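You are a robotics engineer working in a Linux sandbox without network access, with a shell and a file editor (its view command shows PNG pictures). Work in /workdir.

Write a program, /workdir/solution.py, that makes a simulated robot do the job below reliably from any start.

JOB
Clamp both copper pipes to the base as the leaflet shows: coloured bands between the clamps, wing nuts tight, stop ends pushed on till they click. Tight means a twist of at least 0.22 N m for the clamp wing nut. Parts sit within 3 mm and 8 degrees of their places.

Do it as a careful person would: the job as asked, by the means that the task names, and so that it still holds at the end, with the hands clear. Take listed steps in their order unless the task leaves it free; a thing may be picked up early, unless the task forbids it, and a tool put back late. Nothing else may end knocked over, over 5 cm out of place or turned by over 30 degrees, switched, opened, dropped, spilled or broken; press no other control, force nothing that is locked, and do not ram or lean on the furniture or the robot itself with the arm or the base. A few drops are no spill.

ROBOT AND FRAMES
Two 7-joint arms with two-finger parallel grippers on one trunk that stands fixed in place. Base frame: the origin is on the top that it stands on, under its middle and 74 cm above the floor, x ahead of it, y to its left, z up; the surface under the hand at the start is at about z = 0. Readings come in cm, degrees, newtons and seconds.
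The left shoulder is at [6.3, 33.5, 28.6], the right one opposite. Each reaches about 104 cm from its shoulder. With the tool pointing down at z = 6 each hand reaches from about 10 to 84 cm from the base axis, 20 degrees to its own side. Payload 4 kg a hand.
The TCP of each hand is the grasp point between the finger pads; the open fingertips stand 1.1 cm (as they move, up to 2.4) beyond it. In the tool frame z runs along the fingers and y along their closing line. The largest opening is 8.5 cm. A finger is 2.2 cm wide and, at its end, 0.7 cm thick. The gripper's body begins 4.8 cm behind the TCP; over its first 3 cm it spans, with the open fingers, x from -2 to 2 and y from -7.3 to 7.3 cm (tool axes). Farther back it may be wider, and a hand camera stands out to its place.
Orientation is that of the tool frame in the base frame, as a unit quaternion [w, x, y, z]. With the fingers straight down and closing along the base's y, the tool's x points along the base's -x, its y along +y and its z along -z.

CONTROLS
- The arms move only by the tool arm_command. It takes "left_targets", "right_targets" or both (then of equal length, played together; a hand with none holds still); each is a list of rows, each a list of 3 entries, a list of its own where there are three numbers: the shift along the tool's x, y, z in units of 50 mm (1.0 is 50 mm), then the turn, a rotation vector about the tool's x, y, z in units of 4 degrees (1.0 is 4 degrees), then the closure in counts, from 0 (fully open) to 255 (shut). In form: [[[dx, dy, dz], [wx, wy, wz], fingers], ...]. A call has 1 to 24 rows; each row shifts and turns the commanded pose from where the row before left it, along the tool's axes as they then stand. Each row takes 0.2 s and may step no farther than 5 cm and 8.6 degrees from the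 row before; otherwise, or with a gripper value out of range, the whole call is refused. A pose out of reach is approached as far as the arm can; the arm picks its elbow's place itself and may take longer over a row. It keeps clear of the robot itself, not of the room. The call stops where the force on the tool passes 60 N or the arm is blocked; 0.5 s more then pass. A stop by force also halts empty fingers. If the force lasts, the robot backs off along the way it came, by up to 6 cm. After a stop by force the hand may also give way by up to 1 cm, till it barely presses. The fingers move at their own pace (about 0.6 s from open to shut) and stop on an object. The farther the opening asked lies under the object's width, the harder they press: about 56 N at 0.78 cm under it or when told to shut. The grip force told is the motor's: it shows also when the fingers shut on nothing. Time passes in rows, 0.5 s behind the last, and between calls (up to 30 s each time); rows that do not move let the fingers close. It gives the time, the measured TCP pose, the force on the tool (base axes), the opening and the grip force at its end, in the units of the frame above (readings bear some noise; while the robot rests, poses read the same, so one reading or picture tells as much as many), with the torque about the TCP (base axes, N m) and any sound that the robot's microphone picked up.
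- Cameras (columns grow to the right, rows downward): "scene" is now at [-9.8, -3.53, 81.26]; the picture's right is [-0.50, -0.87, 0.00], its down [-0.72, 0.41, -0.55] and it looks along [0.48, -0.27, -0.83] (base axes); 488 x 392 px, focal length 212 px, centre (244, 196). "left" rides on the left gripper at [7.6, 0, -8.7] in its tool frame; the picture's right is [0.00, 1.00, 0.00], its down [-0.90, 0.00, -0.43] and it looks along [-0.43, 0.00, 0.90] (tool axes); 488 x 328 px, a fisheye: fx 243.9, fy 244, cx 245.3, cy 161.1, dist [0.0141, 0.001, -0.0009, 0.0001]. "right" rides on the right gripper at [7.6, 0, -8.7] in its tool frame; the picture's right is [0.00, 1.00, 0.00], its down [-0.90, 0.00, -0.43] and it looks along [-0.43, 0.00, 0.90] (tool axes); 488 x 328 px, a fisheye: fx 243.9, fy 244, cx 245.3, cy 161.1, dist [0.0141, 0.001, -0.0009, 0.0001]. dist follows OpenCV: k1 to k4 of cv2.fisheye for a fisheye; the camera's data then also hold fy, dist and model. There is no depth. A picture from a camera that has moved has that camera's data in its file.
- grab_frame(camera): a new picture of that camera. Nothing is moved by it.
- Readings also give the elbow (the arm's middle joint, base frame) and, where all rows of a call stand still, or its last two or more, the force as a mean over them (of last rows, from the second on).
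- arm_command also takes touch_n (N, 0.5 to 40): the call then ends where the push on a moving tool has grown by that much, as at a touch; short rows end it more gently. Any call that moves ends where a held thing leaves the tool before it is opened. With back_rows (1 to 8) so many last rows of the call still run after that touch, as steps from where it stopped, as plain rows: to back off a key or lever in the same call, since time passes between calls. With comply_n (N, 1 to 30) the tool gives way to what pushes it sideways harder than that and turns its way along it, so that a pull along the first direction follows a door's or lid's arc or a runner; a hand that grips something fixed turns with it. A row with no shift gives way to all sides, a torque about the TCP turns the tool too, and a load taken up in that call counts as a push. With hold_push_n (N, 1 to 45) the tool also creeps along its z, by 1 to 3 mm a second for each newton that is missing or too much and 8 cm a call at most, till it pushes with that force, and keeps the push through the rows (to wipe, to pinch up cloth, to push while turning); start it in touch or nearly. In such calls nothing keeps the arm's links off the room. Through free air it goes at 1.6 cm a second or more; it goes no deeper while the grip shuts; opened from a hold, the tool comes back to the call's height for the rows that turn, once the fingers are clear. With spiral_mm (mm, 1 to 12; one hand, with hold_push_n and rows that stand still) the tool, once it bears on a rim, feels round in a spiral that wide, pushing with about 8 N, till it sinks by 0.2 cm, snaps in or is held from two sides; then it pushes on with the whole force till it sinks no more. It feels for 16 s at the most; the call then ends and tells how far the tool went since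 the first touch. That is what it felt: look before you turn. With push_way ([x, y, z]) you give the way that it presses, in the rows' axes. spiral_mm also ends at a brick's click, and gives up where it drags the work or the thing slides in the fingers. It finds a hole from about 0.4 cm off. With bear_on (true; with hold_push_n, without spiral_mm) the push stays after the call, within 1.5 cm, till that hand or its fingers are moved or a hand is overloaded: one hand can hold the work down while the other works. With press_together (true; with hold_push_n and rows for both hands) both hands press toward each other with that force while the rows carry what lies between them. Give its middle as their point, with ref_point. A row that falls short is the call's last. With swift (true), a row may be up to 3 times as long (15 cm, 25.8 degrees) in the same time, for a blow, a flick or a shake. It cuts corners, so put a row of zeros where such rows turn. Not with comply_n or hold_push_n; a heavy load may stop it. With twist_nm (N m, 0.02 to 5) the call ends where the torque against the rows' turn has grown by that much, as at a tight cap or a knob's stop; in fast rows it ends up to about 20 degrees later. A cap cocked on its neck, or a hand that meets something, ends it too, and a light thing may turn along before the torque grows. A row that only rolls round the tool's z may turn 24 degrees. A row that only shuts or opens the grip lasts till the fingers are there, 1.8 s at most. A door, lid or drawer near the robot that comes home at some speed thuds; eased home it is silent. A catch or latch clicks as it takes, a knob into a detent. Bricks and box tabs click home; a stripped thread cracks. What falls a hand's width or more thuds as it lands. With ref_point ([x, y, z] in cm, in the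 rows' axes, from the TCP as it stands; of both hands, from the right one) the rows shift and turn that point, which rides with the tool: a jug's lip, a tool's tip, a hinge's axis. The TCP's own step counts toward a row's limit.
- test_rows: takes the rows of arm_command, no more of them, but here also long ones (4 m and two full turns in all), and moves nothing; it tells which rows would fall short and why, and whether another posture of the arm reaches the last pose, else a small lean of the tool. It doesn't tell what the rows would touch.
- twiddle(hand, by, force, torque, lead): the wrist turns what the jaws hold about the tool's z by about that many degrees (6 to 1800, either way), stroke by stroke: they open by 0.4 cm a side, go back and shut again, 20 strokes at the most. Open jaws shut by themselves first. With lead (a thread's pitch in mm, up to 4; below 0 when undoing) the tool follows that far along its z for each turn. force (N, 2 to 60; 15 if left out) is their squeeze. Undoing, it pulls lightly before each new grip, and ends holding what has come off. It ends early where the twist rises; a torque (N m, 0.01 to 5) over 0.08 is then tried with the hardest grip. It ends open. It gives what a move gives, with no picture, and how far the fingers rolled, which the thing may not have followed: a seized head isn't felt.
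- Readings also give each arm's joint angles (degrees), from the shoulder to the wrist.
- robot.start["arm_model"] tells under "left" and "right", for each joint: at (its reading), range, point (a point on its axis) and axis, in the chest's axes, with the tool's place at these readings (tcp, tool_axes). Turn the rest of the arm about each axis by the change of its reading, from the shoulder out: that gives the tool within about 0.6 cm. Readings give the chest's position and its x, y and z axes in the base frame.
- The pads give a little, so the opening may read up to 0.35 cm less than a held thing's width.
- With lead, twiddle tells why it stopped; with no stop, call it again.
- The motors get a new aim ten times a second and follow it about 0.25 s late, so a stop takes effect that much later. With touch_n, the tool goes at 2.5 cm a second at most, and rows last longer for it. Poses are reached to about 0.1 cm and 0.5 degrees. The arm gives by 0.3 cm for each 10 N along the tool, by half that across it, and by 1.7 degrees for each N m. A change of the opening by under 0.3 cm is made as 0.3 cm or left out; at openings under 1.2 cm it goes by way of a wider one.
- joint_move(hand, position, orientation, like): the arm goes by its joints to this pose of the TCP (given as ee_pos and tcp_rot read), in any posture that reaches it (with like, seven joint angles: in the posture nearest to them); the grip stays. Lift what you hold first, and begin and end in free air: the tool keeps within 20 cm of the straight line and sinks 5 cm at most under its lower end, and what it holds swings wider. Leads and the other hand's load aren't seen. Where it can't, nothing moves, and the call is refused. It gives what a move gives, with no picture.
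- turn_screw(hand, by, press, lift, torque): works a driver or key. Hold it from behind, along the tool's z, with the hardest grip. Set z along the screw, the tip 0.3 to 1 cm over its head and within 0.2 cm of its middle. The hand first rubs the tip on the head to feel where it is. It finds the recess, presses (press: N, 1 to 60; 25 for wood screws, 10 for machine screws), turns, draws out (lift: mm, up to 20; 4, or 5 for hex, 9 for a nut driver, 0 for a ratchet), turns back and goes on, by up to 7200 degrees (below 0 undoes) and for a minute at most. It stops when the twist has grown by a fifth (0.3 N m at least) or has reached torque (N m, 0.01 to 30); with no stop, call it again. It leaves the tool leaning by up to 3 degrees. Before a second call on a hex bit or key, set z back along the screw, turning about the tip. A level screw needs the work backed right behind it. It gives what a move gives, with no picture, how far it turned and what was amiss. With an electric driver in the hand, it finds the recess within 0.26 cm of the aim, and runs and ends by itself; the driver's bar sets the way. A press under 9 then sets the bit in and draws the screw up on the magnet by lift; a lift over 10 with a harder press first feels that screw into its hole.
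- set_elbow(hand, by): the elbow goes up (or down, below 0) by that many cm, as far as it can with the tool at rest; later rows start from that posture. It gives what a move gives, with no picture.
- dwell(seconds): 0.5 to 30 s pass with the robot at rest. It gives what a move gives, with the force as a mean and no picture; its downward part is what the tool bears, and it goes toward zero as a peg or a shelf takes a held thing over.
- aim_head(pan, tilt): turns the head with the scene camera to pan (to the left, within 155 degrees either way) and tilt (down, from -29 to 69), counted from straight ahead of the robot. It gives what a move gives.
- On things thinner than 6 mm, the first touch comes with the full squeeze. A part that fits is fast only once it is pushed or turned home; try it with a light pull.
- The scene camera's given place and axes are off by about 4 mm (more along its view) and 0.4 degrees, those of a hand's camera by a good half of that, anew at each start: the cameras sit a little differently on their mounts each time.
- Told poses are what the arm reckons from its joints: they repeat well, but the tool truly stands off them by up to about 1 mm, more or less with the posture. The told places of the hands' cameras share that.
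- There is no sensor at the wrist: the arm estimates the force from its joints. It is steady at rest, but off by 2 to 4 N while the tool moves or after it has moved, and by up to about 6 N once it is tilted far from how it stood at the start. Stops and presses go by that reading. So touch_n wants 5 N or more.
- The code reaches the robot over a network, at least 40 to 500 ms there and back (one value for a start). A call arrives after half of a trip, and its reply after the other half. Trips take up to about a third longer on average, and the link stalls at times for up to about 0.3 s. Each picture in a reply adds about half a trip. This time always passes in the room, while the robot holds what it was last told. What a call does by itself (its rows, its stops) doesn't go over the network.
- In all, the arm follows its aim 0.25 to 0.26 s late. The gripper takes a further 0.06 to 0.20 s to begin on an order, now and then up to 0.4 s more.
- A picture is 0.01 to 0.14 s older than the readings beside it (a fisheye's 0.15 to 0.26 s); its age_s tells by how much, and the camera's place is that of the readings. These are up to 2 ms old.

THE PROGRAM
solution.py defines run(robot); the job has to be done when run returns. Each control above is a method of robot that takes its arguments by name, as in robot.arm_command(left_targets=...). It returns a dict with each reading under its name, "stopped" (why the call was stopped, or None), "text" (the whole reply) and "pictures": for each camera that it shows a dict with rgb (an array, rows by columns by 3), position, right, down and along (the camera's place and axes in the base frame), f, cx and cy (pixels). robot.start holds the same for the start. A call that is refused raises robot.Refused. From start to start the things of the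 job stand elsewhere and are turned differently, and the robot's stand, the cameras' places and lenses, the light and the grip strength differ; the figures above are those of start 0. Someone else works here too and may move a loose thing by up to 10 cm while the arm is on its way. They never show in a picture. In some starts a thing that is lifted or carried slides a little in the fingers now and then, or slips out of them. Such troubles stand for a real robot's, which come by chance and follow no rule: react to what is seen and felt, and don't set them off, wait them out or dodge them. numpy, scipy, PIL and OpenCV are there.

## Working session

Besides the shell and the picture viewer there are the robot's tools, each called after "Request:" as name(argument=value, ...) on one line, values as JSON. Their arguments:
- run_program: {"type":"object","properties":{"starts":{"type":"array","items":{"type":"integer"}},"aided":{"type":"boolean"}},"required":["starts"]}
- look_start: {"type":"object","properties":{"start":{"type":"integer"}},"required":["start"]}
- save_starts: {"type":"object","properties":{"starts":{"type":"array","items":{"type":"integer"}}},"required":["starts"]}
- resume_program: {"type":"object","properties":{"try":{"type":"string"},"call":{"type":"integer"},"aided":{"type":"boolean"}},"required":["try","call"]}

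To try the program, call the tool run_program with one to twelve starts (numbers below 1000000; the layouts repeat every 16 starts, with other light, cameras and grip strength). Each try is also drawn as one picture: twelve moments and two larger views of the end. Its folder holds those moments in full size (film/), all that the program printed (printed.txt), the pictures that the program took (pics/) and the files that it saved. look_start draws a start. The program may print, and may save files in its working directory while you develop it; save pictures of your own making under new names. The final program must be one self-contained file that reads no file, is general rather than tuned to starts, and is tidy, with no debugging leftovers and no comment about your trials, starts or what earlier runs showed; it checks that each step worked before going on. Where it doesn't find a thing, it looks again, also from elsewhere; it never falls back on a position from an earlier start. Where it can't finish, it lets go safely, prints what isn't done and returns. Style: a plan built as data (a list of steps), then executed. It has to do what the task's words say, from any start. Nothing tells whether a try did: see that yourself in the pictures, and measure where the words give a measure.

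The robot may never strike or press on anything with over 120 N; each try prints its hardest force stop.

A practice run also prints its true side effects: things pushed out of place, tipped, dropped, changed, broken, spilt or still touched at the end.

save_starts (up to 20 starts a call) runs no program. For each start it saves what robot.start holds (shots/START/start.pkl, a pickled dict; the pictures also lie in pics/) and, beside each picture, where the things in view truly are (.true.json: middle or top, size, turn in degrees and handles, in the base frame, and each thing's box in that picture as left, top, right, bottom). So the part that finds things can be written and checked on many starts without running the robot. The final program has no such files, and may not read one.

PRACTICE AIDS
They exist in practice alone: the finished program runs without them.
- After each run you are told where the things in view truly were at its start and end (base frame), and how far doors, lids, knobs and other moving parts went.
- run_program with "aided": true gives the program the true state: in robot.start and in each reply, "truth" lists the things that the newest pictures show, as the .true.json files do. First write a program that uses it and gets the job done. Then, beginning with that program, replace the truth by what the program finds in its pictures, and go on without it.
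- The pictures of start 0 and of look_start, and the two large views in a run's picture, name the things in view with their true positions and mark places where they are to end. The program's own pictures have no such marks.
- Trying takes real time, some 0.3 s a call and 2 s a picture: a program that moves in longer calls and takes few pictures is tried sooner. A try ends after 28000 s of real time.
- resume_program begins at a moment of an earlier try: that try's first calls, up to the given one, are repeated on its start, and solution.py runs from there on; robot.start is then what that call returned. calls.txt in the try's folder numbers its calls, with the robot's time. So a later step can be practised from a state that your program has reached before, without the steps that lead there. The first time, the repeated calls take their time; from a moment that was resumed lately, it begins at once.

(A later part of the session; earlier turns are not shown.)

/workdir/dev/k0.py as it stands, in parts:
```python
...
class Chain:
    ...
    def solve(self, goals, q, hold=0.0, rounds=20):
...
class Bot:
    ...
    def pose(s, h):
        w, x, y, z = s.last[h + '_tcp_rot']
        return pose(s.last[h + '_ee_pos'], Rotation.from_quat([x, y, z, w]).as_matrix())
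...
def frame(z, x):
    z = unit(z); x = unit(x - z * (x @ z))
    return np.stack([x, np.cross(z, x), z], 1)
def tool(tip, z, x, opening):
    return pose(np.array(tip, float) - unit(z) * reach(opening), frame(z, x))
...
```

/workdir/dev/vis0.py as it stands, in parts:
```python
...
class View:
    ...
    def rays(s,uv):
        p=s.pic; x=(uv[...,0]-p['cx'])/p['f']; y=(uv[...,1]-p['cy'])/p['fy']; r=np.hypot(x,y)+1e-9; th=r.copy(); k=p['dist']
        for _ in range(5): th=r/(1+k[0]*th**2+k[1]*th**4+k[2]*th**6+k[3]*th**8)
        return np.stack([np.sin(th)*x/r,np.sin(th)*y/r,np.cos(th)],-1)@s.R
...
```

View /workdir/v/a.png

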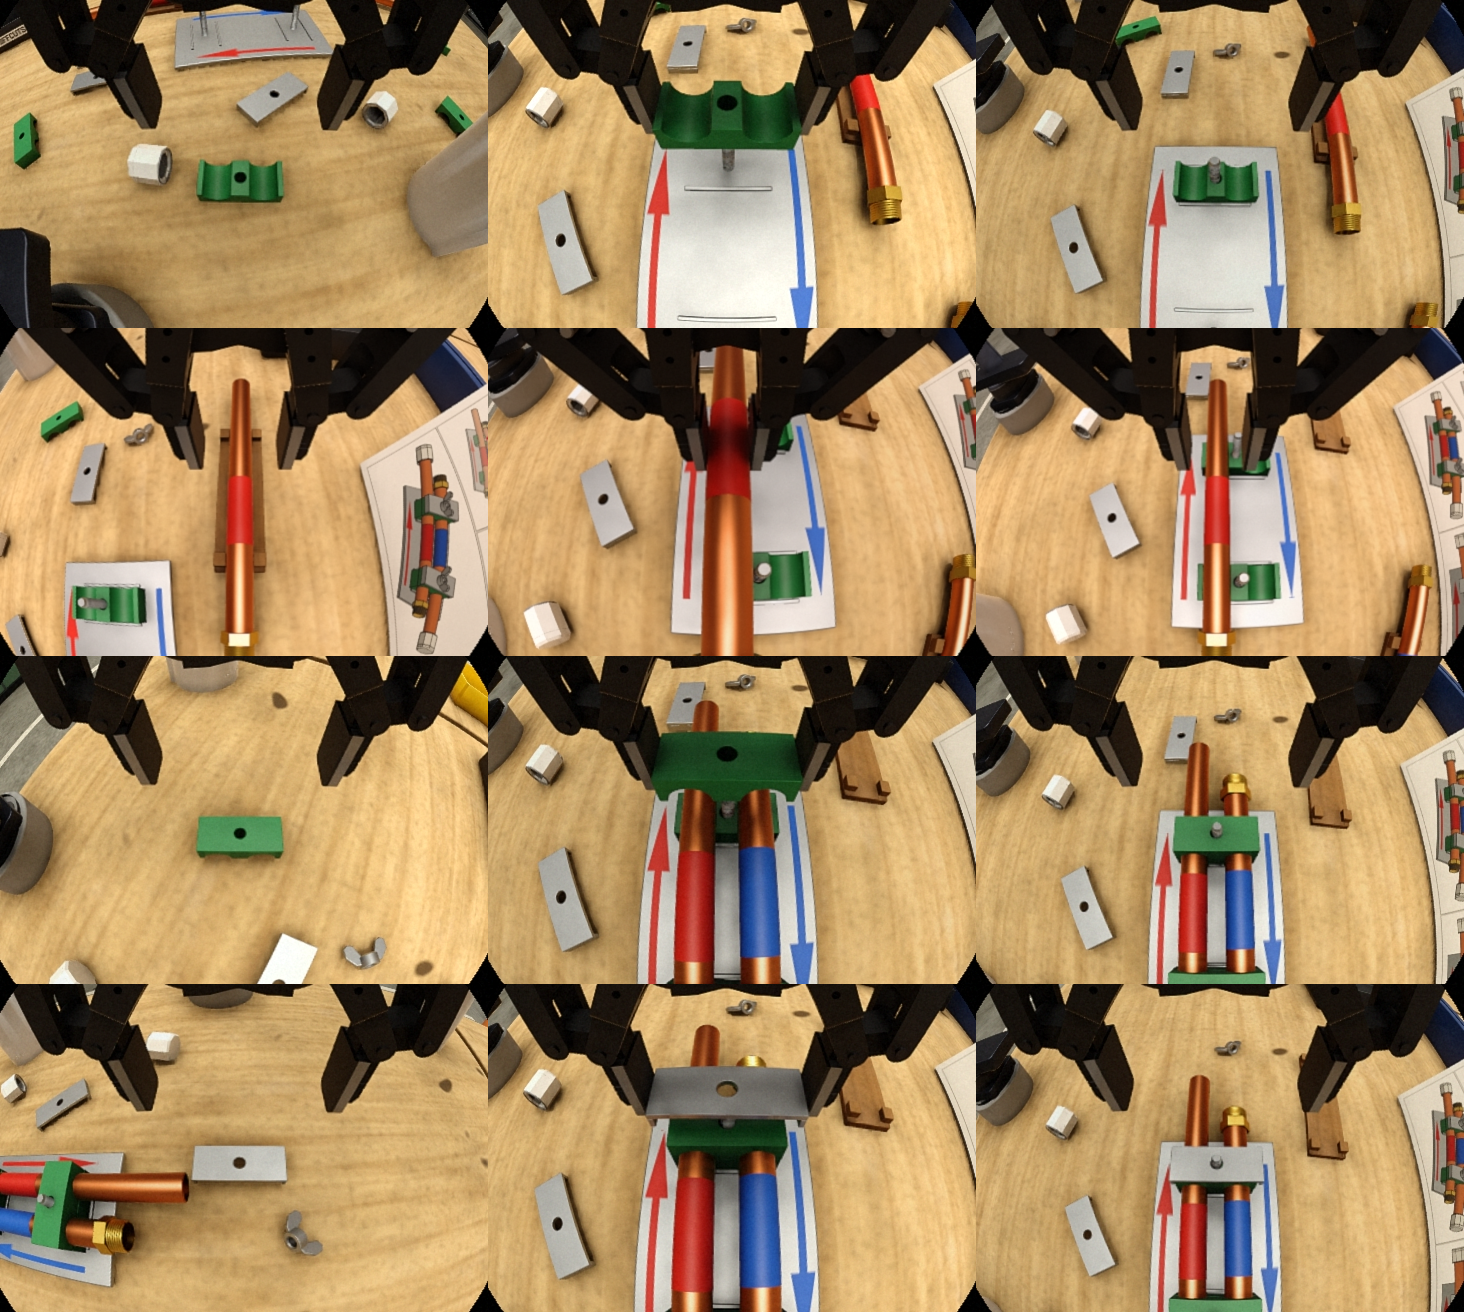

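View /workdir/v/b.png

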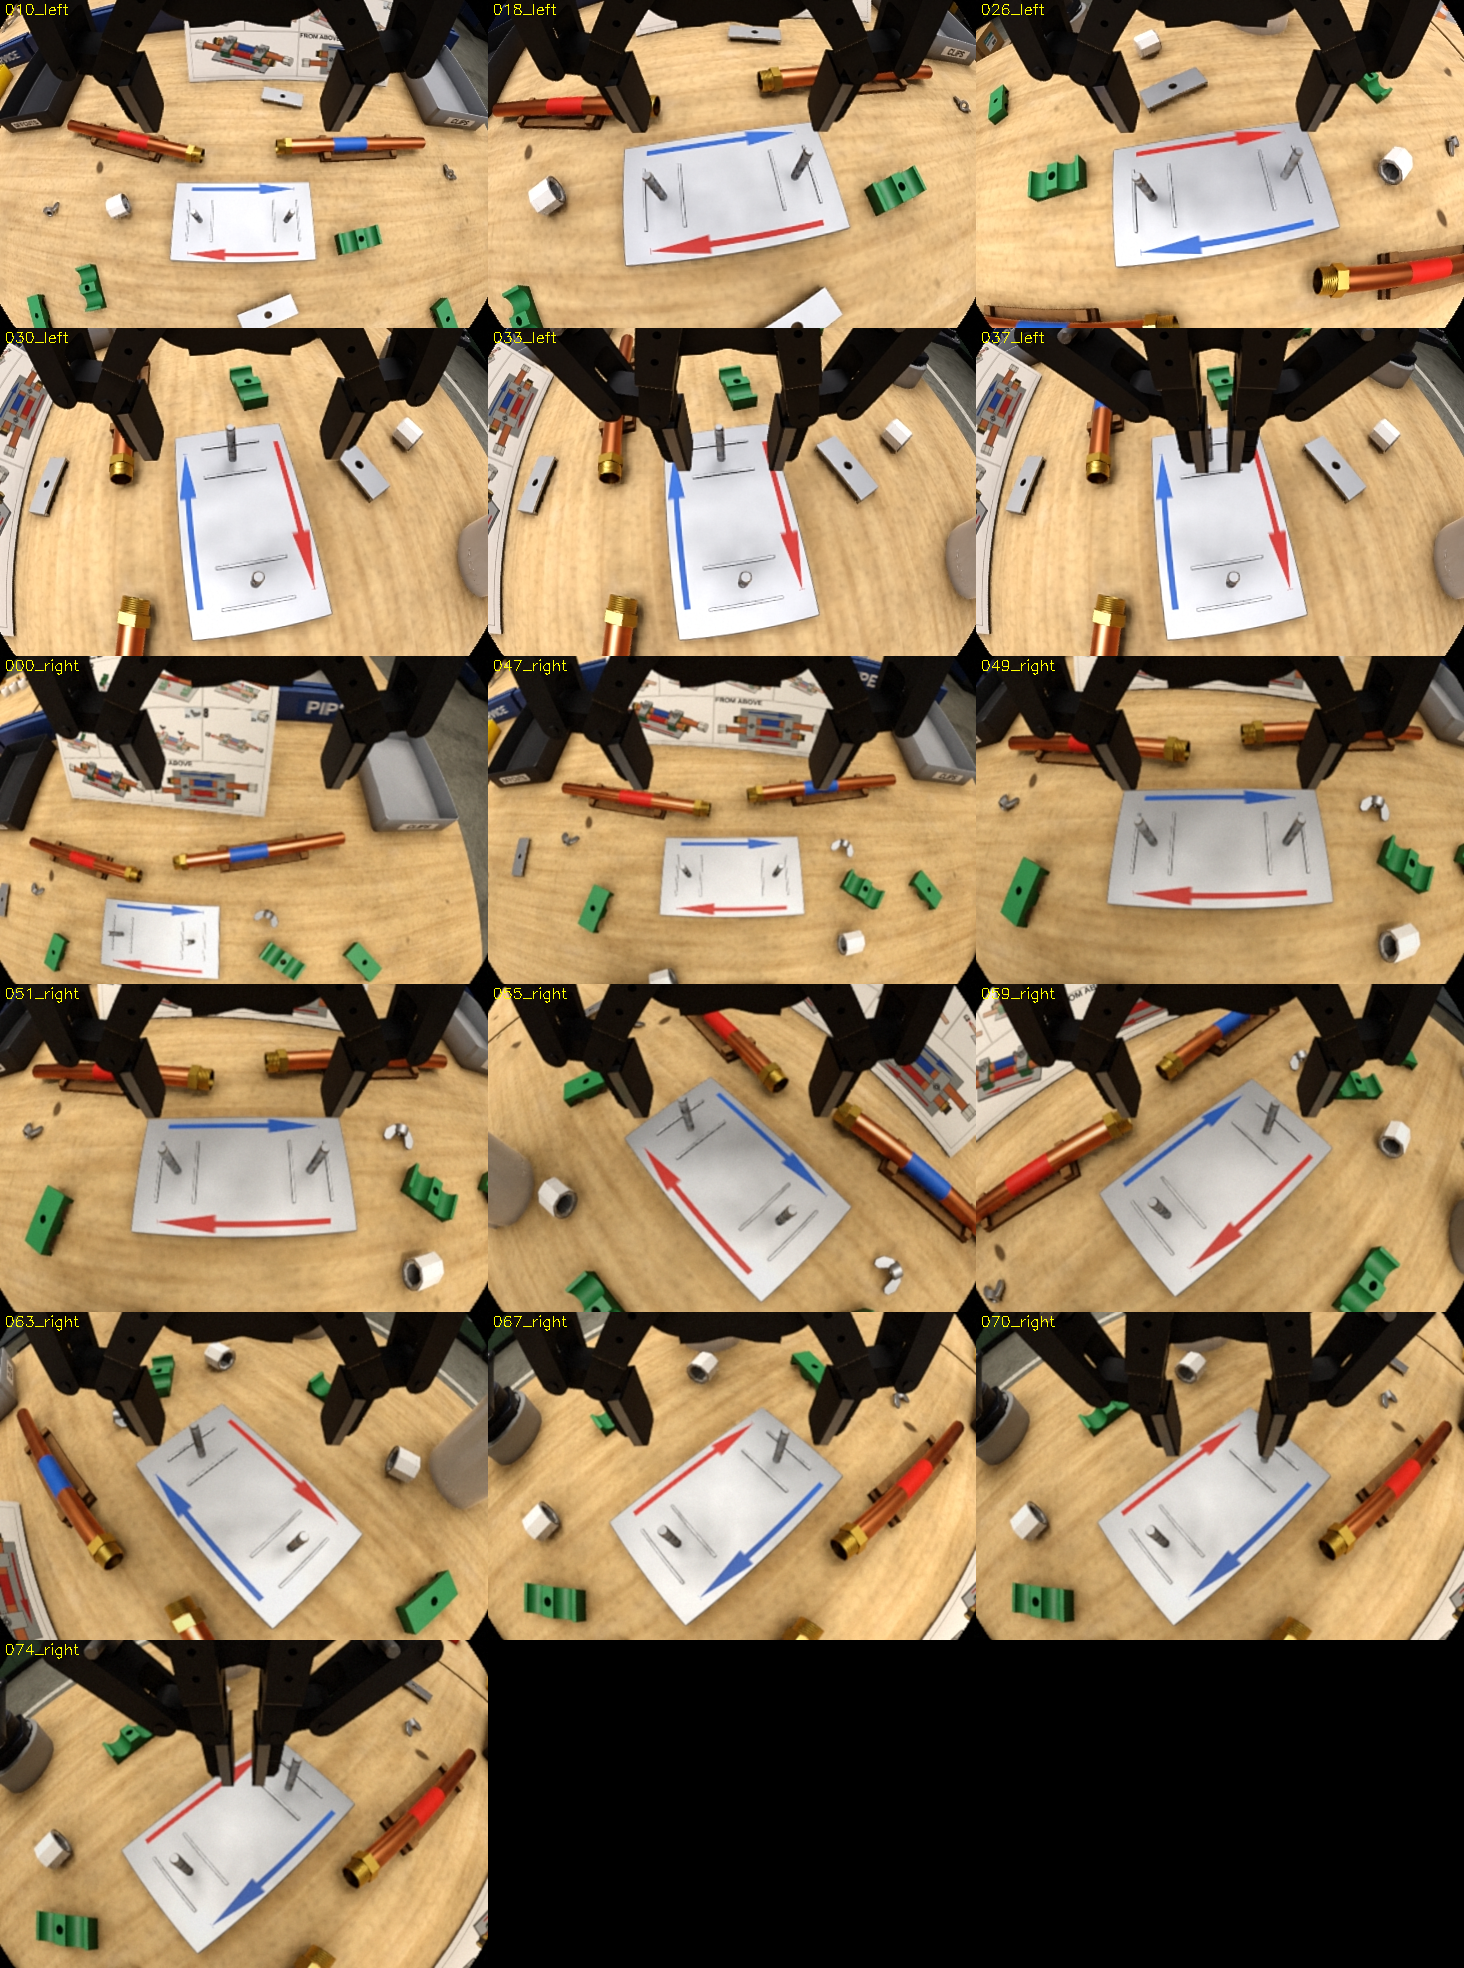

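```bash
mkdir -p /workdir/src; cd /workdir; cat > src/a_geometry.py <<'E'
"""Clamp two copper pipes to their base as the leaflet shows.

The hand cameras find the parts and measure them against shape models. The job is a
list of steps (make_plan); each step fetches a part, fits it and checks the result.
Lengths are in cm, angles in degrees, forces in N; poses are 4 x 4 matrices.
"""
import itertools
from dataclasses import dataclass

import cv2
import numpy as np
from scipy import ndimage
from scipy.spatial import ConvexHull, cKDTree
from scipy.spatial.transform import Rotation


# ---------------------------------------------------------------- geometry

X, Y, Z = np.eye(3)
inv = np.linalg.inv


def length(vectors):
    return np.linalg.norm(vectors, axis=-1)


def unit(vectors):
    vectors = np.asarray(vectors, float)
    return vectors / (length(vectors)[..., None] + 1e-12)


def wrap(angle, period=360.0):
    return (angle + period / 2) % period - period / 2


def pose(shift=(0, 0, 0), turn=(0, 0, 0)):
    """The pose with this shift and rotation vector (or a stack of such poses)."""
    rotation = Rotation.from_rotvec(np.radians(turn)).as_matrix()
    result = np.zeros(np.broadcast_shapes(np.shape(shift), np.shape(turn))[:-1] + (4, 4))
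    result[..., :3, :3], result[..., :3, 3], result[..., 3, 3] = rotation, shift, 1
    return result


def turned(x=0.0, y=0.0, z=0.0):
    return pose(turn=(x, y, z))


def raised(frame, height):
    return pose(Z * height) @ frame


def turn_of(frame):
    return np.degrees(Rotation.from_matrix(frame[..., :3, :3]).as_rotvec())


def apply(frame, points):
    return points @ np.swapaxes(frame[..., :3, :3], -1, -2) + frame[..., None, :3, 3]


def apart(first, second):
    """Distance and angle between two poses."""
    return length(first[..., :3, 3] - second[..., :3, 3]), length(turn_of(inv(first) @ second))


def grid(*axes):
    return np.array(list(itertools.product(*axes)), float)


DOWN = turned(y=180)
E
cat > src/b_shapes.py <<'E'


# ---------------------------------------------------------------- shapes of the things

WOOD, GREY, GREEN, RED, BLUE, COPPER, BRASS, DARK = range(8)


class Prism:
    """A convex outline drawn out along an axis. `axes` names the outline's two axes, then that one."""

    numbers = itertools.count(1)

    def __init__(self, outline, low, high, tone, axes='xyz'):
        order = [axes.index(axis) for axis in 'xyz']
        sides = np.insert(ConvexHull(outline).equations, 2, 0, axis=1)
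        planes = np.vstack([sides, (0, 0, -1, low), (0, 0, 1, -high)])
        self.normals, self.offsets = planes[:, order], planes[:, 3]
        self.corners = np.array([(*point, end) for point in outline for end in (low, high)])[:, order]
        faces = np.array([next(self.numbers) for _ in planes])
        if len(sides) > 8:
            faces[:-2] = faces[0]
        self.faces = faces * 8 + tone

    def span(self, origin, rays):
        """Nearness (1 / distance) and face where each ray enters, and where it leaves."""
        gap = self.normals @ origin + self.offsets
        scaled = -self.normals / np.where(np.abs(gap) < 1e-6, -1e-6, gap)[:, None]
        outside, rows = gap >= 1e-6, np.arange(len(rays))
        if not outside.any():
            return np.zeros((4, len(rays)), int)
        front, rear = rays @ scaled[outside].T, rays @ scaled[~outside].T
        first, last = front.argmin(1), rear.argmax(1)
        return front[rows, first], self.faces[outside][first], rear[rows, last], self.faces[~outside][last]


def circle(radius, centre=(0, 0), sides=20):
    angles = (np.arange(sides) + 0.5) * 2 * np.pi / sides
    return np.stack([np.cos(angles), np.sin(angles)], 1) * radius / np.cos(np.pi / sides) + centre


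def block(x, y, low, high, tone):
    return Prism(grid((-x, x), (-y, y)), low, high, tone)


class Shape:
    """A union of solids, each a prism followed by the prisms that are cut out of it."""

    def __init__(self, *solids):
        self.solids = solids
        self.corners = np.vstack([solid[0].corners for solid in solids])
        self.low, self.high = self.corners.min(0), self.corners.max(0)

    def cast(self, origin, rays):
        """Nearness and face of the first hit of each ray; both are 0 for a miss."""
        nearness, faces = np.zeros(len(rays)), np.zeros(len(rays), int)
        for body, *cuts in self.solids:
            near, face, far, _ = body.span(origin, rays)
            rows = np.flatnonzero(near > np.maximum(far, 0))
            near, face = near[rows], face[rows]
            for enter, _, leave, wall in [cut.span(origin, rays[rows]) for cut in cuts] * 2:
                hollow = (enter >= near) & (near > leave)
                near, face = np.where(hollow, leave, near), np.where(hollow, wall, face)
            hit = near > np.maximum(far[rows], nearness[rows])
            nearness[rows[hit]], faces[rows[hit]] = near[hit], face[hit]
        return nearness, faces


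STUD_Y, STUD_TOP, BASE_TOP = 6.0, 5.6, 0.8
GROOVE_X, PIPE_Z = 1.85, 2.62
BARE_END, BRASS_END = 16.4, 12.2


def arrow(side, tone):
    shaft = grid((4.515, 5.021), (-2.42, 7.56))
    head = np.array([(3.967, -2.416), (5.569, -2.416), (4.768, -7.5)])
    return [[Prism(side * outline, BASE_TOP - 0.01, BASE_TOP + 0.004, tone)] for outline in (shaft, head)]


def wing(side):
    outline = np.array([(0.7, 0.15), (1.15, 0.25), (1.9, 1.05), (1.95, 1.85), (1.55, 2.2), (1.1, 1.95), (0.65, 0.9)])
    return [Prism(outline * (side, 1), -0.15, 0.15, GREY, 'yzx')]


def pipe_shape(band):
    """The origin is the middle of the band; x runs to the bare end."""
    pieces = [(1.1, 3, BARE_END, COPPER), (1.12, -3, 3, band), (1.1, -9.9, -3, COPPER), (1.25, -BRASS_END, -9.9, BRASS)]
    return Shape(*[[Prism(circle(radius), low, high, tone, 'yzx')] for radius, low, high, tone in pieces])


BASE_SHAPE = Shape([block(5.8, 10, 0, BASE_TOP, GREY)], *arrow(1, BLUE), *arrow(-1, RED),
                   *[[Prism(circle(0.4, (0, y)), BASE_TOP, STUD_TOP, GREY)] for y in (-STUD_Y, STUD_Y)])
SHELL_SHAPE = Shape([block(1.5, 3.35, -0.9, 0.9, GREEN), Prism(circle(0.475), -1, 1, DARK),
                     *[Prism(circle(1.13, (y, 0.95)), -2, 2, GREEN, 'yzx') for y in (-GROOVE_X, GROOVE_X)]])
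PLATE_SHAPE = Shape([block(1.5, 3.75, -0.5, 0.5, GREY), block(2, 3.45, -1, 0.2, GREY), Prism(circle(0.5), -1, 1, GREY)])
NUT_SHAPE = Shape([Prism(circle(0.75), 0, 1.0, GREY), Prism(circle(0.4), -1, 2, GREY)], wing(1), wing(-1))
CAP_SHAPE = Shape([Prism(circle(1.525, sides=8), -1.4, 1.4, GREY, 'yzx'), Prism(circle(1.15), -2, 0.8, DARK, 'yzx')])


def tip_reach(opening):
    """How far the fingertips stand beyond the TCP."""
    return float(np.interp(opening, (0, 1.8, 3.5, 5.2, 7.0, 8.5), (2.43, 2.43, 2.33, 2.05, 1.6, 1.1)))


def gripper_shape(opening):
    """What the gripper hides from its own camera, in the tool frame."""
    y, z = opening / 2, tip_reach(opening) - 0.15
    finger = np.array([(y - 0.03, z), (y + 0.85, z), (y + 1.6, z - 3.4), (y - 0.03, z - 4)])
    links = np.array([(y - 0.1, z - 3.6), (y + 2.0, z - 3.2), (y + 4, z - 6), (7, -9), (0.5, -9), (y - 0.9, z - 4.6)])
    return Shape([block(2.6, 4.2, -12, -5.2, DARK)],
                 *[[Prism(outline * (side, 1), -half, half, DARK, 'yzx')]
                   for outline, half in ((finger, 1.1), (links, 2.0)) for side in (-1, 1)])
E
cat > dev/ov.py <<'E'
# overlay helpers for development
import sys, pickle, re, numpy as np, cv2
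def load(*names):
    g = {}
    exec(compile(''.join(open(f'/workdir/src/{n}.py').read() for n in names), 'src', 'exec'), g)
    return g
def reading(txt, key): return eval(re.search(key + r': (.*)', txt).group(1))
def tool_of(S, txt, h):
    from scipy.spatial.transform import Rotation
    w, x, y, z = reading(txt, h + '_tcp_rot'); T = np.eye(4); T[:3, :3] = Rotation.from_quat([x, y, z, w]).as_matrix(); T[:3, 3] = reading(txt, h + '_ee_pos'); return T
def dots(rgb, uv, sc=4, box=None, col=(255, 0, 255), pad=10, label=''):
    c = (uv.min(0) + uv.max(0)) / 2
    size = np.array(box) if box else (uv.max(0) - uv.min(0) + 2 * pad).astype(int)
    lo = (c - size / 2).astype(int)
    im = cv2.warpAffine(rgb[..., ::-1].copy(), np.array([[sc, 0, -lo[0] * sc], [0, sc, -lo[1] * sc]], float), tuple(int(a) for a in size * sc), flags=cv2.INTER_CUBIC)
    for q in (uv - lo) * sc: cv2.circle(im, (int(q[0] * 16), int(q[1] * 16)), 13, col, -1, cv2.LINE_AA, 4)
    im = im[::-1, ::-1].copy(); cv2.putText(im, label, (2, 12), 0, .42, (0, 0, 0), 3); cv2.putText(im, label, (2, 12), 0, .42, (0, 255, 255), 1)
    return im
def sheet(path, ims, cols):
    H = max(i.shape[0] for i in ims); W = max(i.shape[1] for i in ims)
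    ims = [np.pad(i, ((0, H - i.shape[0]), (0, W - i.shape[1]), (0, 0))) for i in ims]
    while len(ims) % cols: ims.append(ims[0] * 0)
    cv2.imwrite(path, np.vstack([np.hstack(ims[i:i + cols]) for i in range(0, len(ims), cols)]))
E
python3 - <<'E'
import pickle
L=pickle.load(open('/workdir/runs/012_start0/log.pkl','rb'))
p=L[1][2]; print({k:v for k,v in p.items() if k!='rgb'}); print(L[1][3]); print(L[1][4][:2])
for r in ('013','021','010','008'):
    print(r,[(i,l[0],l[1][0]) for i,l in enumerate(pickle.load(open(f'/workdir/runs/{r}_start0/log.pkl','rb'))) if l[1]!='scene'])
E
cat dev/e5.py; tail -5 runs/012_start0/calls.txt | cut -c1-200
```

```text
{'position': array([ 33.06, -19.59,  16.96]), 'right': array([-1.e+00, -1.e-04,  1.e-04]), 'down': array([-1.000e-04,  9.032e-01,  4.292e-01]), 'along': array([-1.000e-04,  4.292e-01, -9.032e-01]), 'f': 243.9, 'cx': 245.3, 'cy': 161.1, 'fy': 244.0, 'dist': array([ 0.0141,  0.001 , -0.0009,  0.0001]), 'model': 'fisheye', 'age_s': 0.233}
t: 27.6
left_ee_pos: [32.94, -12.03, 8.19]
left_tcp_rot: [0.001, 0.707, -0.707, 0.001]
left_wrist_force: [-0.4, 0.4, 0.4]
left_mean force: [-0.4, 0.45, 0.34]
left_ft_torque: [-0.18, -0.02, 0.04]
left_opening: 6.68
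left_grasp_force: 44.3
left_joint angles: [59.1, 42.7, 0.3, 87.7, -0.4, 49.6, 31.3]
left_elbow: [21.1, 8.78, 59.52]
right_ee_pos: [24.99, -61.96, 30.04]
right_tcp_rot: [-0.001, 0.001, 1.0, 0.004]
right_wrist_force: [0.5, 0.2, 2.0]
right_mean force: [0.44, 0.2, 2.03]
right_ft_torque: [0.0, 0.13, -0.14]
right_opening: 8.52
right_grasp_force: 0.1
right_joint angles: [-54.1, 6.5, 3.3, 100.9, -0.5, 73.0, -122.5]
right_elbow: [8.4, -37.18, 70.41]
chest position: [-0.0, 0.0, 28.58]
chest axes: [[1.0, 0.0, 0.0], [0.0, 1.0, 0.0], [0.0, 0.0, 1.0]]
head pan, tilt: [-29.7, 56.4]
[{'name': 'clamp shell', 'centre': [32.9, -12.0, 6.9], 'size': [3.0, 6.7, 1.8], 'yaw': -90.0, 'tilt': 0, 'foot_top_z': [6.0, 7.8]}, {'name': 'clamp shell', 'centre': [21.2, 11.6, 0.9], 'size': [3.0, 6.7, 1.8], 'yaw': -66.0, 'tilt': 180, 'foot_top_z': [0.0, 1.8]}]
013 [(0, 'preplate', 'l'), (1, 'hoverplate', 'l'), (2, 'downplate', 'l'), (3, 'afterplate', 'l'), (4, '', 'l'), (5, 'up', 'l'), (6, 'prenut', 'l'), (7, 'hovernut', 'l'), (8, 'downnut', 'l')]
021 [(0, 'pre', 'l'), (1, 'held', 'l'), (2, 'before', 'l'), (3, 'brace', 'r'), (4, 'brace', 'r'), (25, 'after', 'l')]
010 [(0, '', 'l'), (1, '', 'l'), (2, '', 'l'), (3, '', 'r'), (4, '', 'l'), (5, '', 'l'), (6, '', 'r')]
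008 [(0, '', 'l'), (1, '', 'r'), (2, '', 'l'), (3, '', 'r'), (4, '', 'l'), (5, '', 'r'), (6, '', 'l'), (7, '', 'r')]
def run(robot):
    b = setup(robot); h = 'left'
    C = np.array([36.2, 12.2, 0]); u = az(47)
    T = tool(C + Z * .5, -Z, u, 3.9)
    go(b, h, up(T, 8), [T]); show(b.grab(h), 'nut')
    b.move(h, up(T, 2)); b.exact(h, T); b.grip(h, counts(3.0)); b.move(h, up(T, 10)); show(b.grab(h), 'nut')
    spy(b, 'right', [33, -12, 5], 130, 15, 24)
    S = tool([33, -12, 6.1], -Z, az(90), 3.9)
    go(b, h, up(S, 4), [S]); b.move(h, up(S, 1)); b.exact(h, up(S, .6)); r = b.grab(h); show(r, 'nut'); b.grab('right')
    e = [np.array([33, -12, 0]) - [c[0], c[1], 0] for c, _, _ in truth(r, 'nut') if c[2] > 3][0]; S = shifted(S, e)
    b.exact(h, up(S, .6)); show(b.grab(h), 'nut')
    b.move(h, up(b.aim[h], -1.6), touch_n=6, step=.1); show(b.grab(h), 'nut'); b.grab('right')
    b.save()
180 250.5 s grab_frame
181 251.8 s arm_command
182 253.0 s arm_command
183 254.1 s dwell
184 254.3 s grab_frame
```

```bash
cd /workdir; cat > src/c_view.py <<'E'


# ---------------------------------------------------------------- pictures and model fitting

def sample(image, pixels):
    flat = pixels.reshape(-1, pixels.shape[-2], 2).astype(np.float32)
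    values = cv2.remap(image, flat[..., 0], flat[..., 1], cv2.INTER_CUBIC)
    return values.reshape(pixels.shape[:-1] + image.shape[2:])


class View:
    """A picture of a hand's fisheye camera. `mount` corrects the camera's told pose."""

    def __init__(self, picture, tool, opening, mount):
        self.rgb = picture['rgb'].astype(np.float32)
        self.size = np.array(self.rgb.shape[1::-1])
        self.focal = np.array([picture['f'], picture['fy']])
        self.centre = np.array([picture['cx'], picture['cy']])
        self.warp = [*picture['dist'][::-1], 1]
        axes = np.transpose([picture['right'], picture['down'], picture['along']])
        self.told = pose(picture['position'], turn_of(axes))
        self.camera = self.told @ mount
        self.tool = tool
        self.gripper = (gripper_shape(opening), tool)

    def project(self, points, camera=None):
        local = apply(inv(self.camera if camera is None else camera), points)
        radius = length(local[..., :2]) + 1e-9
        angle = np.arctan2(radius, local[..., 2])
        scale = angle * np.polyval(self.warp, angle ** 2) / radius
        return local[..., :2] * scale[..., None] * self.focal + self.centre

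    def rays(self, pixels):
        flat = (pixels - self.centre) / self.focal
        radius = angle = length(flat) + 1e-9
        for _ in range(3):
            angle = radius / np.polyval(self.warp, angle ** 2)
        local = np.concatenate([flat * (np.sin(angle) / radius)[..., None], np.cos(angle)[..., None]], -1)
        return local @ self.camera[:3, :3].T

    def on_level(self, pixels, height):
        """Where the pixels' rays meet a level plane."""
        rays, eye = self.rays(pixels), self.camera[:3, 3]
        return eye + rays * ((height - eye[2]) / np.minimum(rays[..., 2], -1e-3))[..., None]

    def inside(self, pixels, border=4):
        """Whether the pixels lie in the picture and short of its black corners."""
        in_frame = ((pixels >= border) & (pixels < self.size - border)).all(-1)
        return in_frame & (length((pixels - self.centre) / self.focal) < 1.04)

    def cast(self, rays, things):
        """Nearness, face and index of the first of the things (shape, pose) that each ray meets."""
        hits = [shape.cast(inv(frame)[:3] @ self.camera[:, 3], rays @ frame[:3, :3]) for shape, frame in things]
        nearness, faces = (np.array(values) for values in zip(*hits))
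        first, rows = nearness.argmax(0), np.arange(len(rays))
        return nearness[first, rows], faces[first, rows], first

    def window(self, pixels, count, margin=3):
        """A grid of at most about `count` pixels over the given ones, and its spacing."""
        low = np.clip(pixels.min(0) - margin, 0, self.size - 3)
        high = np.clip(pixels.max(0) + margin, low + 2, self.size - 1)
        step = max(0.7, np.sqrt(np.prod(high - low) / count))
        return np.stack(np.meshgrid(*(np.arange(a, b, step) for a, b in zip(low, high))), -1), step


class Outline:
    """The edges that a shape at a pose shows in a view: points of the shape and their normals in the picture."""

    def __init__(self, view, shape, frame, others=()):
        self.view = view
        things = [(shape, frame), view.gripper, *others]

        def probe(pixels):
            nearness, faces, first = view.cast(view.rays(pixels), things)
            return nearness, np.where(first == 0, faces, -1)

        window, step = view.window(view.project(apply(frame, shape.corners)), 9000)
        labels = probe(window.reshape(-1, 2))[1].reshape(window.shape[:2])
        across, down = labels[:, :-1] != labels[:, 1:], labels[:-1] != labels[1:]
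        ends = np.array([np.vstack([window[:, :-1][across], window[:-1][down]]),
                         np.vstack([window[:, 1:][across], window[1:][down]])])
        first = np.r_[labels[:, :-1][across], labels[:-1][down]]
        rows = np.arange(len(first))
        for _ in range(5):
            middle = ends.mean(0)
            ends[(probe(middle)[1] != first).astype(int), rows] = middle
        nearness, labels = (values.reshape(2, -1) for values in probe(ends.reshape(-1, 2)))
        front = nearness.argmax(0)
        pixels = ends.mean(0)
        keep = (labels[front, rows] > 0) & view.inside(pixels)
        pixels, nearness, labels = pixels[keep], nearness.max(0)[keep], np.sort(labels, 0)[:, keep]

        # An edge's direction is that in which its neighbours between the same two faces lie.
        near = cKDTree(np.c_[pixels, labels.T * 100]).query_ball_point(np.c_[pixels, labels.T * 100], 2.6 * step)
        places = pixels @ (1, 1j)
        spokes = [(places[group] - place) ** 2 for group, place in zip(near, places)]
        heading = np.array([spoke.sum() / (np.abs(spoke).sum() + 1e-9) for spoke in spokes])
        keep = np.flatnonzero(np.abs(heading) > 0.8)
        keep = keep[np.argsort(places[keep])][::1 + len(keep) // 400]
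        angle = np.angle(heading[keep]) / 2
        self.normals = np.stack([-np.sin(angle), np.cos(angle)], 1)
        self.points = apply(inv(frame), view.camera[:3, 3] + view.rays(pixels[keep]) / nearness[keep, None])

    def project(self, frame, camera=None):
        return self.view.project(apply(frame, self.points), camera)

    def contrast(self, pixels, image, width=0.6):
        return length(sample(image, pixels + width * self.normals) - sample(image, pixels - width * self.normals))

    def strength(self, frames, blur=1.0):
        """How much edge the picture shows along the outline, for each of a stack of poses."""
        contrast = self.contrast(self.project(frames), cv2.GaussianBlur(self.view.rgb, (0, 0), blur), blur)
        return (contrast ** 2 / (contrast ** 2 + 25 ** 2)).mean(-1)

    def seek(self, pixels, reach):
        """The picture's edges within reach of the pixels along the normals, and which were found."""
        offsets = np.arange(-reach - 0.25, reach + 0.3, 0.25)
        lines = pixels + offsets[:, None, None] * self.normals
        along = self.normals[:, ::-1] * (1, -1)
        contrast = sum(self.contrast(lines + side * along, self.view.rgb) for side in (-0.8, 0, 0.8)) / 3
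        before, at, after = contrast[:-2], contrast[1:-1], contrast[2:]
        merit = at * (at >= before) * (at > after) * np.exp(-0.5 * (offsets[1:-1, None] / reach) ** 2)
        best = merit.argmax(0), np.arange(len(pixels))
        bend = np.minimum(before[best] - 2 * at[best] + after[best], -1e-6)
        shift = offsets[1:-1][best[0]] + np.clip(0.125 * (before[best] - after[best]) / bend, -0.25, 0.25)
        return pixels + shift[:, None] * self.normals, merit[best] > 7

    def support(self, frame):
        """The share of the outline that has an edge of the picture right on it."""
        return self.seek(self.project(frame), 1.0)[1].mean()


def nudged(frame, change, axes):
    """The pose after a shift and a turn about its own origin, both given in `axes`."""
    change = np.asarray(change, float)
    origin = pose(frame[:3, 3], turn_of(axes))
    return origin @ pose(change[..., :3], change[..., 3:6]) @ inv(origin) @ frame


def fit(outlines, frame, spread, start=None, axes=np.eye(4), reaches=(3, 2, 1.5)):
    """Lay outlines onto their pictures' edges.

    Returns the change of the pose (see nudged) and of the cameras' mount, six numbers each;
    `spread` tells how large each may be expected to be.
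    """
    spread = np.r_[spread, np.zeros(12 - len(spread))]
    free = np.flatnonzero(spread)
    change = np.zeros(12)
    if start is not None:
        change[:len(start)] = start

    def project(values):
        mount = pose(values[6:9], values[9:])
        return [outline.project(nudged(frame, values, axes), outline.view.camera @ mount) for outline in outlines]

    normals = np.vstack([outline.normals for outline in outlines])
    for reach in reaches:
        pixels = project(change)
        edges, found = map(np.concatenate, zip(*[o.seek(p, reach) for o, p in zip(outlines, pixels)]))
        pixels = np.vstack(pixels)
        slopes = np.array([((np.vstack(project(change + 0.01 * np.eye(12)[i])) - pixels) * normals).sum(1) * 100
                           for i in free]).T
        miss, step = ((edges - pixels) * normals).sum(1), np.zeros(len(free))
        for _ in range(8):
            weights = found / (1 + ((miss - slopes @ step) / (0.25 * reach)) ** 2)
            matrix = (slopes.T * weights) @ slopes + np.diag(spread[free] ** -2.0)
            step = np.linalg.solve(matrix, (slopes.T * weights) @ miss - change[free] / spread[free] ** 2)
        change[free] += step
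    return change
E
cat > dev/t1.py <<'E'
import sys, time; sys.path.insert(0,'dev')
from ov import *
S=load('a_geometry','b_shapes','c_view'); globals().update(S)
def views(run,mounts={}):
    L=pickle.load(open(f'runs/{run}/log.pkl','rb'))
    return [(l[0],View(l[2],tool_of(S,l[3],l[1]),reading(l[3],l[1]+'_opening'),mounts.get(l[1],np.eye(4))),l[4],l[1]) if l[1]!='scene' else None for l in L]
def calib(run,xy):
    V=views(run); out={}
    for h in('left','right'):
        vs=[v[1] for v in V if v and v[3]==h][2:7]; B=pose((*xy,0)); m=np.eye(4)
        for reaches in ((8,6,4),(3,2,1.5)):
            t=time.time(); O=[Outline(v,BASE_SHAPE,B) for v in vs]; t1=time.time()
            c=fit(O,B,[1,1,.1,.2,.2,3,.3,.3,1,.5,.5,.5],reaches=reaches); B=nudged(B,c,np.eye(4)); m=m@pose(c[6:9],c[9:])
            for v in vs: v.camera=v.told@m
        print(h,B[:3,3].round(2),turn_of(B).round(2),m[:3,3].round(3),turn_of(m).round(2),[round(o.support(B),2) for o in O],[len(o.points) for o in O],round(t1-t,2),round(time.time()-t1,2)); out[h]=m
    return out,O,B
if __name__=='__main__':
    for s,xy in ((1,(33,22)),(3,(28,17)),(6,(33,-18)),(0,(33,-18))): M,O,B=calib(f'005_start{s}',xy)
    pickle.dump(M,open('dev/m0.pkl','wb'))
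    V=views('012_start0',M); ims=[]
    for i in (0,1,9,11):
        v=V[i][1]; w,_=v.window(np.array([[0,0],[488,328.]]),200000); f=v.cast(v.rays(w.reshape(-1,2)),[v.gripper])[1].reshape(w.shape[:2])>0
        e=f^ndimage.binary_erosion(f); ims.append(dots(np.uint8(255*(v.rgb/255)**.6),w[e],1.4,box=(488,230)))
    sheet('v/a.png',ims,2)
E
python3 dev/t1.py
```

```text
left [3.287e+01 2.204e+01 1.000e-02] [-0.08 -0.02 -0.08] [-0.091 -0.112 -0.51 ] [-0.58  0.34  0.25] [np.float64(0.95), np.float64(0.97), np.float64(0.97), np.float64(0.99), np.float64(0.98)] [269, 400, 332, 399, 335] 0.11 0.07
right [32.94 22.12 -0.  ] [-0.11 -0.21 -0.21] [-0.003  0.145 -0.35 ] [-0.59  0.14  0.07] [np.float64(0.92), np.float64(0.96), np.float64(0.96), np.float64(0.96), np.float64(0.95)] [390, 252, 266, 252, 264] 0.12 0.06
left [2.791e+01 1.693e+01 1.000e-02] [0.42 0.13 0.04] [-0.008 -0.209  0.008] [-0.08  0.07 -0.02] [np.float64(0.94), np.float64(0.95), np.float64(0.99), np.float64(0.98), np.float64(0.98)] [268, 327, 278, 318, 283] 0.1 0.06
right [ 2.792e+01  1.705e+01 -2.000e-02] [ 0.11 -0.04  0.13] [ 0.004  0.146 -0.798] [-0.17  0.28  0.08] [np.float64(0.93), np.float64(0.96), np.float64(0.94), np.float64(0.95), np.float64(0.96)] [397, 250, 269, 253, 266] 0.1 0.06
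left [ 32.97 -17.97   0.  ] [ 0.09 -0.24  0.09] [-0.046 -0.094 -0.313] [-0.19 -0.05 -0.03] [np.float64(0.93), np.float64(0.97), np.float64(0.97), np.float64(0.97), np.float64(0.94)] [271, 263, 252, 267, 259] 0.09 0.05
right [ 3.304e+01 -1.787e+01 -2.000e-02] [ 0.03 -0.18  0.03] [ 0.166 -0.05  -0.831] [-0.4   0.22 -0.11] [np.float64(0.99), np.float64(0.98), np.float64(0.98), np.float64(0.96), np.float64(0.98)] [275, 377, 350, 393, 346] 0.08 0.05
left [ 3.312e+01 -1.804e+01  2.000e-02] [-0.08 -0.19 -0.35] [-0.087 -0.324  0.138] [-0.82 -0.33 -0.17] [np.float64(0.96), np.float64(0.97), np.float64(0.98), np.float64(0.96), np.float64(0.98)] [388, 266, 253, 266, 250] 0.1 0.06
right [ 32.98 -18.02   0.  ] [ 0.02  0.01 -0.34] [-0.11   0.054 -0.531] [0.17 0.08 0.07] [np.float64(0.96), np.float64(0.96), np.float64(0.99), np.float64(0.97), np.float64(0.99)] [388, 382, 337, 378, 340] 0.1 0.07
```

View /workdir/v/a.png

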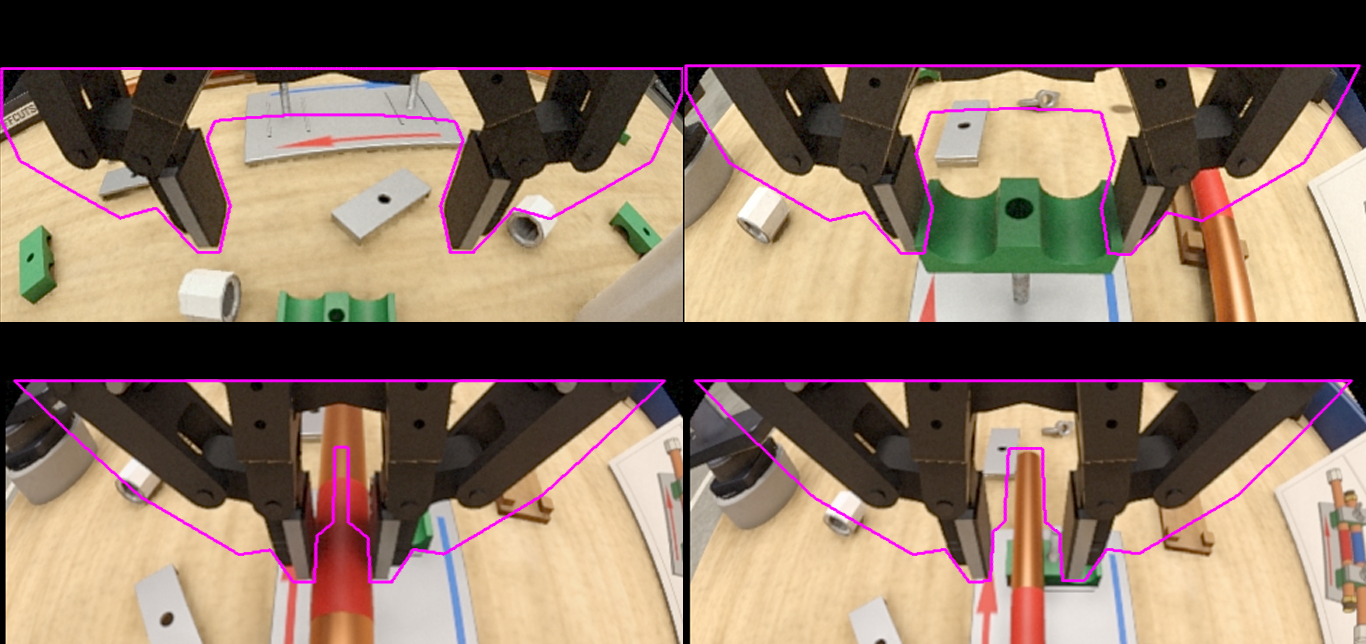

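```bash
cd /workdir; python3 - <<'E'
s=open('src/b_shapes.py').read()
s=s.replace("links = np.array([(y - 0.1, z - 3.6), (y + 2.0, z - 3.2), (y + 4, z - 6), (7, -9), (0.5, -9), (y - 0.9, z - 4.6)])","links = np.array([(y, z - 4.1), (y + 3.3, z - 4.4), (4.2 + y / 2, -8), (0.6, -8)])").replace("block(2.6, 4.2, -12, -5.2, DARK)","block(2.6, 4.2, -12, -6.8, DARK)").replace("(links, 2.0)","(links, 1.9)")
open('src/b_shapes.py','w').write(s)
E
cat > dev/t2.py <<'E'
from t1 import *
def true_pose(t):
    n=t['name']; c=np.array(t['centre'],float); yaw=t['yaw']; tilt=t['tilt']
    if 'shell' in n: return SHELL_SHAPE, pose(c,(0,0,yaw))@turned(y=tilt)
    if 'plate' in n: return PLATE_SHAPE, pose(c,(0,0,yaw))@turned(y=tilt)
    if 'nut' in n: return NUT_SHAPE, pose(c,(0,0,yaw+90))@turned(y=-tilt)@pose((0,0,-1.1))
    if 'stop' in n: return CAP_SHAPE, pose(c,(0,0,yaw))
    if 'red b' in n: return pipe_shape(RED), pose(c,(0,0,yaw+180))@pose((-2.1,0,0))
    if 'blue b' in n: return pipe_shape(BLUE), pose(c,(0,0,yaw))@pose((-2.1,0,0))
    if 'base' in n: return BASE_SHAPE, pose(c*[1,1,0],(0,0,yaw+90))
def nearest(v,tr,name):
    L=[t for t in tr if name in t['name']]; a=v.tool[:3,3]+v.tool[:3,2]*5
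    return min(L,key=lambda t:np.linalg.norm(t['centre']-a))
if __name__=='__main__':
    M=pickle.load(open('dev/m0.pkl','rb')); ims=[]
    for run,items in (('012',[(0,'shell'),(1,'shell'),(20,'shell'),(21,'shell'),(24,'plate'),(25,'plate')]),('013',[(4,'nut'),(6,'nut'),(7,'nut')]),('021',[(0,'stop'),(1,'stop'),(2,'stop')])):
        V=views(run+'_start0',M)
        for i,n in items:
            tag,v,tr,h=V[i]; sh,P=true_pose(nearest(v,tr,n)); P0=P
            for r in ((4,3),(2,1.5)):
                o=Outline(v,sh,P); c=fit([o],P,[.3,.3,.2,2,2,5],reaches=r); P=nudged(P,c,np.eye(4))
            o=Outline(v,sh,P); print(tag,(P[:3,3]-P0[:3,3]).round(2),turn_of(P@inv(P0)).round(1),o.support(P).round(2),len(o.points))
            uv=o.project(P); w=np.ptp(uv,axis=0).max()+16; sc=440/w
            ims.append(dots(np.uint8(255*(v.rgb/255)**.8),uv,sc,box=(int(w),int(w*(.62 if run=='012' else .85))),label=tag))
    sheet('v/a.png',ims[:6],3); sheet('v/b.png',ims[6:],3)
E
python3 dev/t2.py
```

```text
preshell [0.04 0.01 0.07] [-0.6 -0.4 -0.8] 0.99 270
hovershell [ 0.16 -0.18  0.17] [ 1.2 -0.5 -0.6] 0.9 269
preshell [ 0.22 -0.08  0.18] [-1.2 -0.9  0. ] 1.0 284
hovershell [ 0.13 -0.18  0.19] [ 1.2  0.  -0.1] 0.66 272
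preplate [ 0.13 -0.02  0.1 ] [ 0.9  0.7 -0.6] 0.86 307
hoverplate [ 0.07 -0.24  0.23] [ 1.5 -0.1 -0.4] 0.99 318
 [0.11 0.11 0.04] [-3.1 -0.2 -1.1] 0.85 216
prenut [ 0.03 -0.13 -0.04] [-0.8  0.7 -1.7] 0.89 216
hovernut [0.11 0.11 0.16] [ 1.3  0.1 -1.2] 0.82 360
pre [0.12 0.1  0.37] [-3.4  1.5 -0.1] 0.98 393
held [0.13 0.   0.03] [-3.1 -1.6 -1.4] 0.49 289
before [-0.04  0.25  0.41] [-0.7  1.5 -2.5] 0.43 329
```

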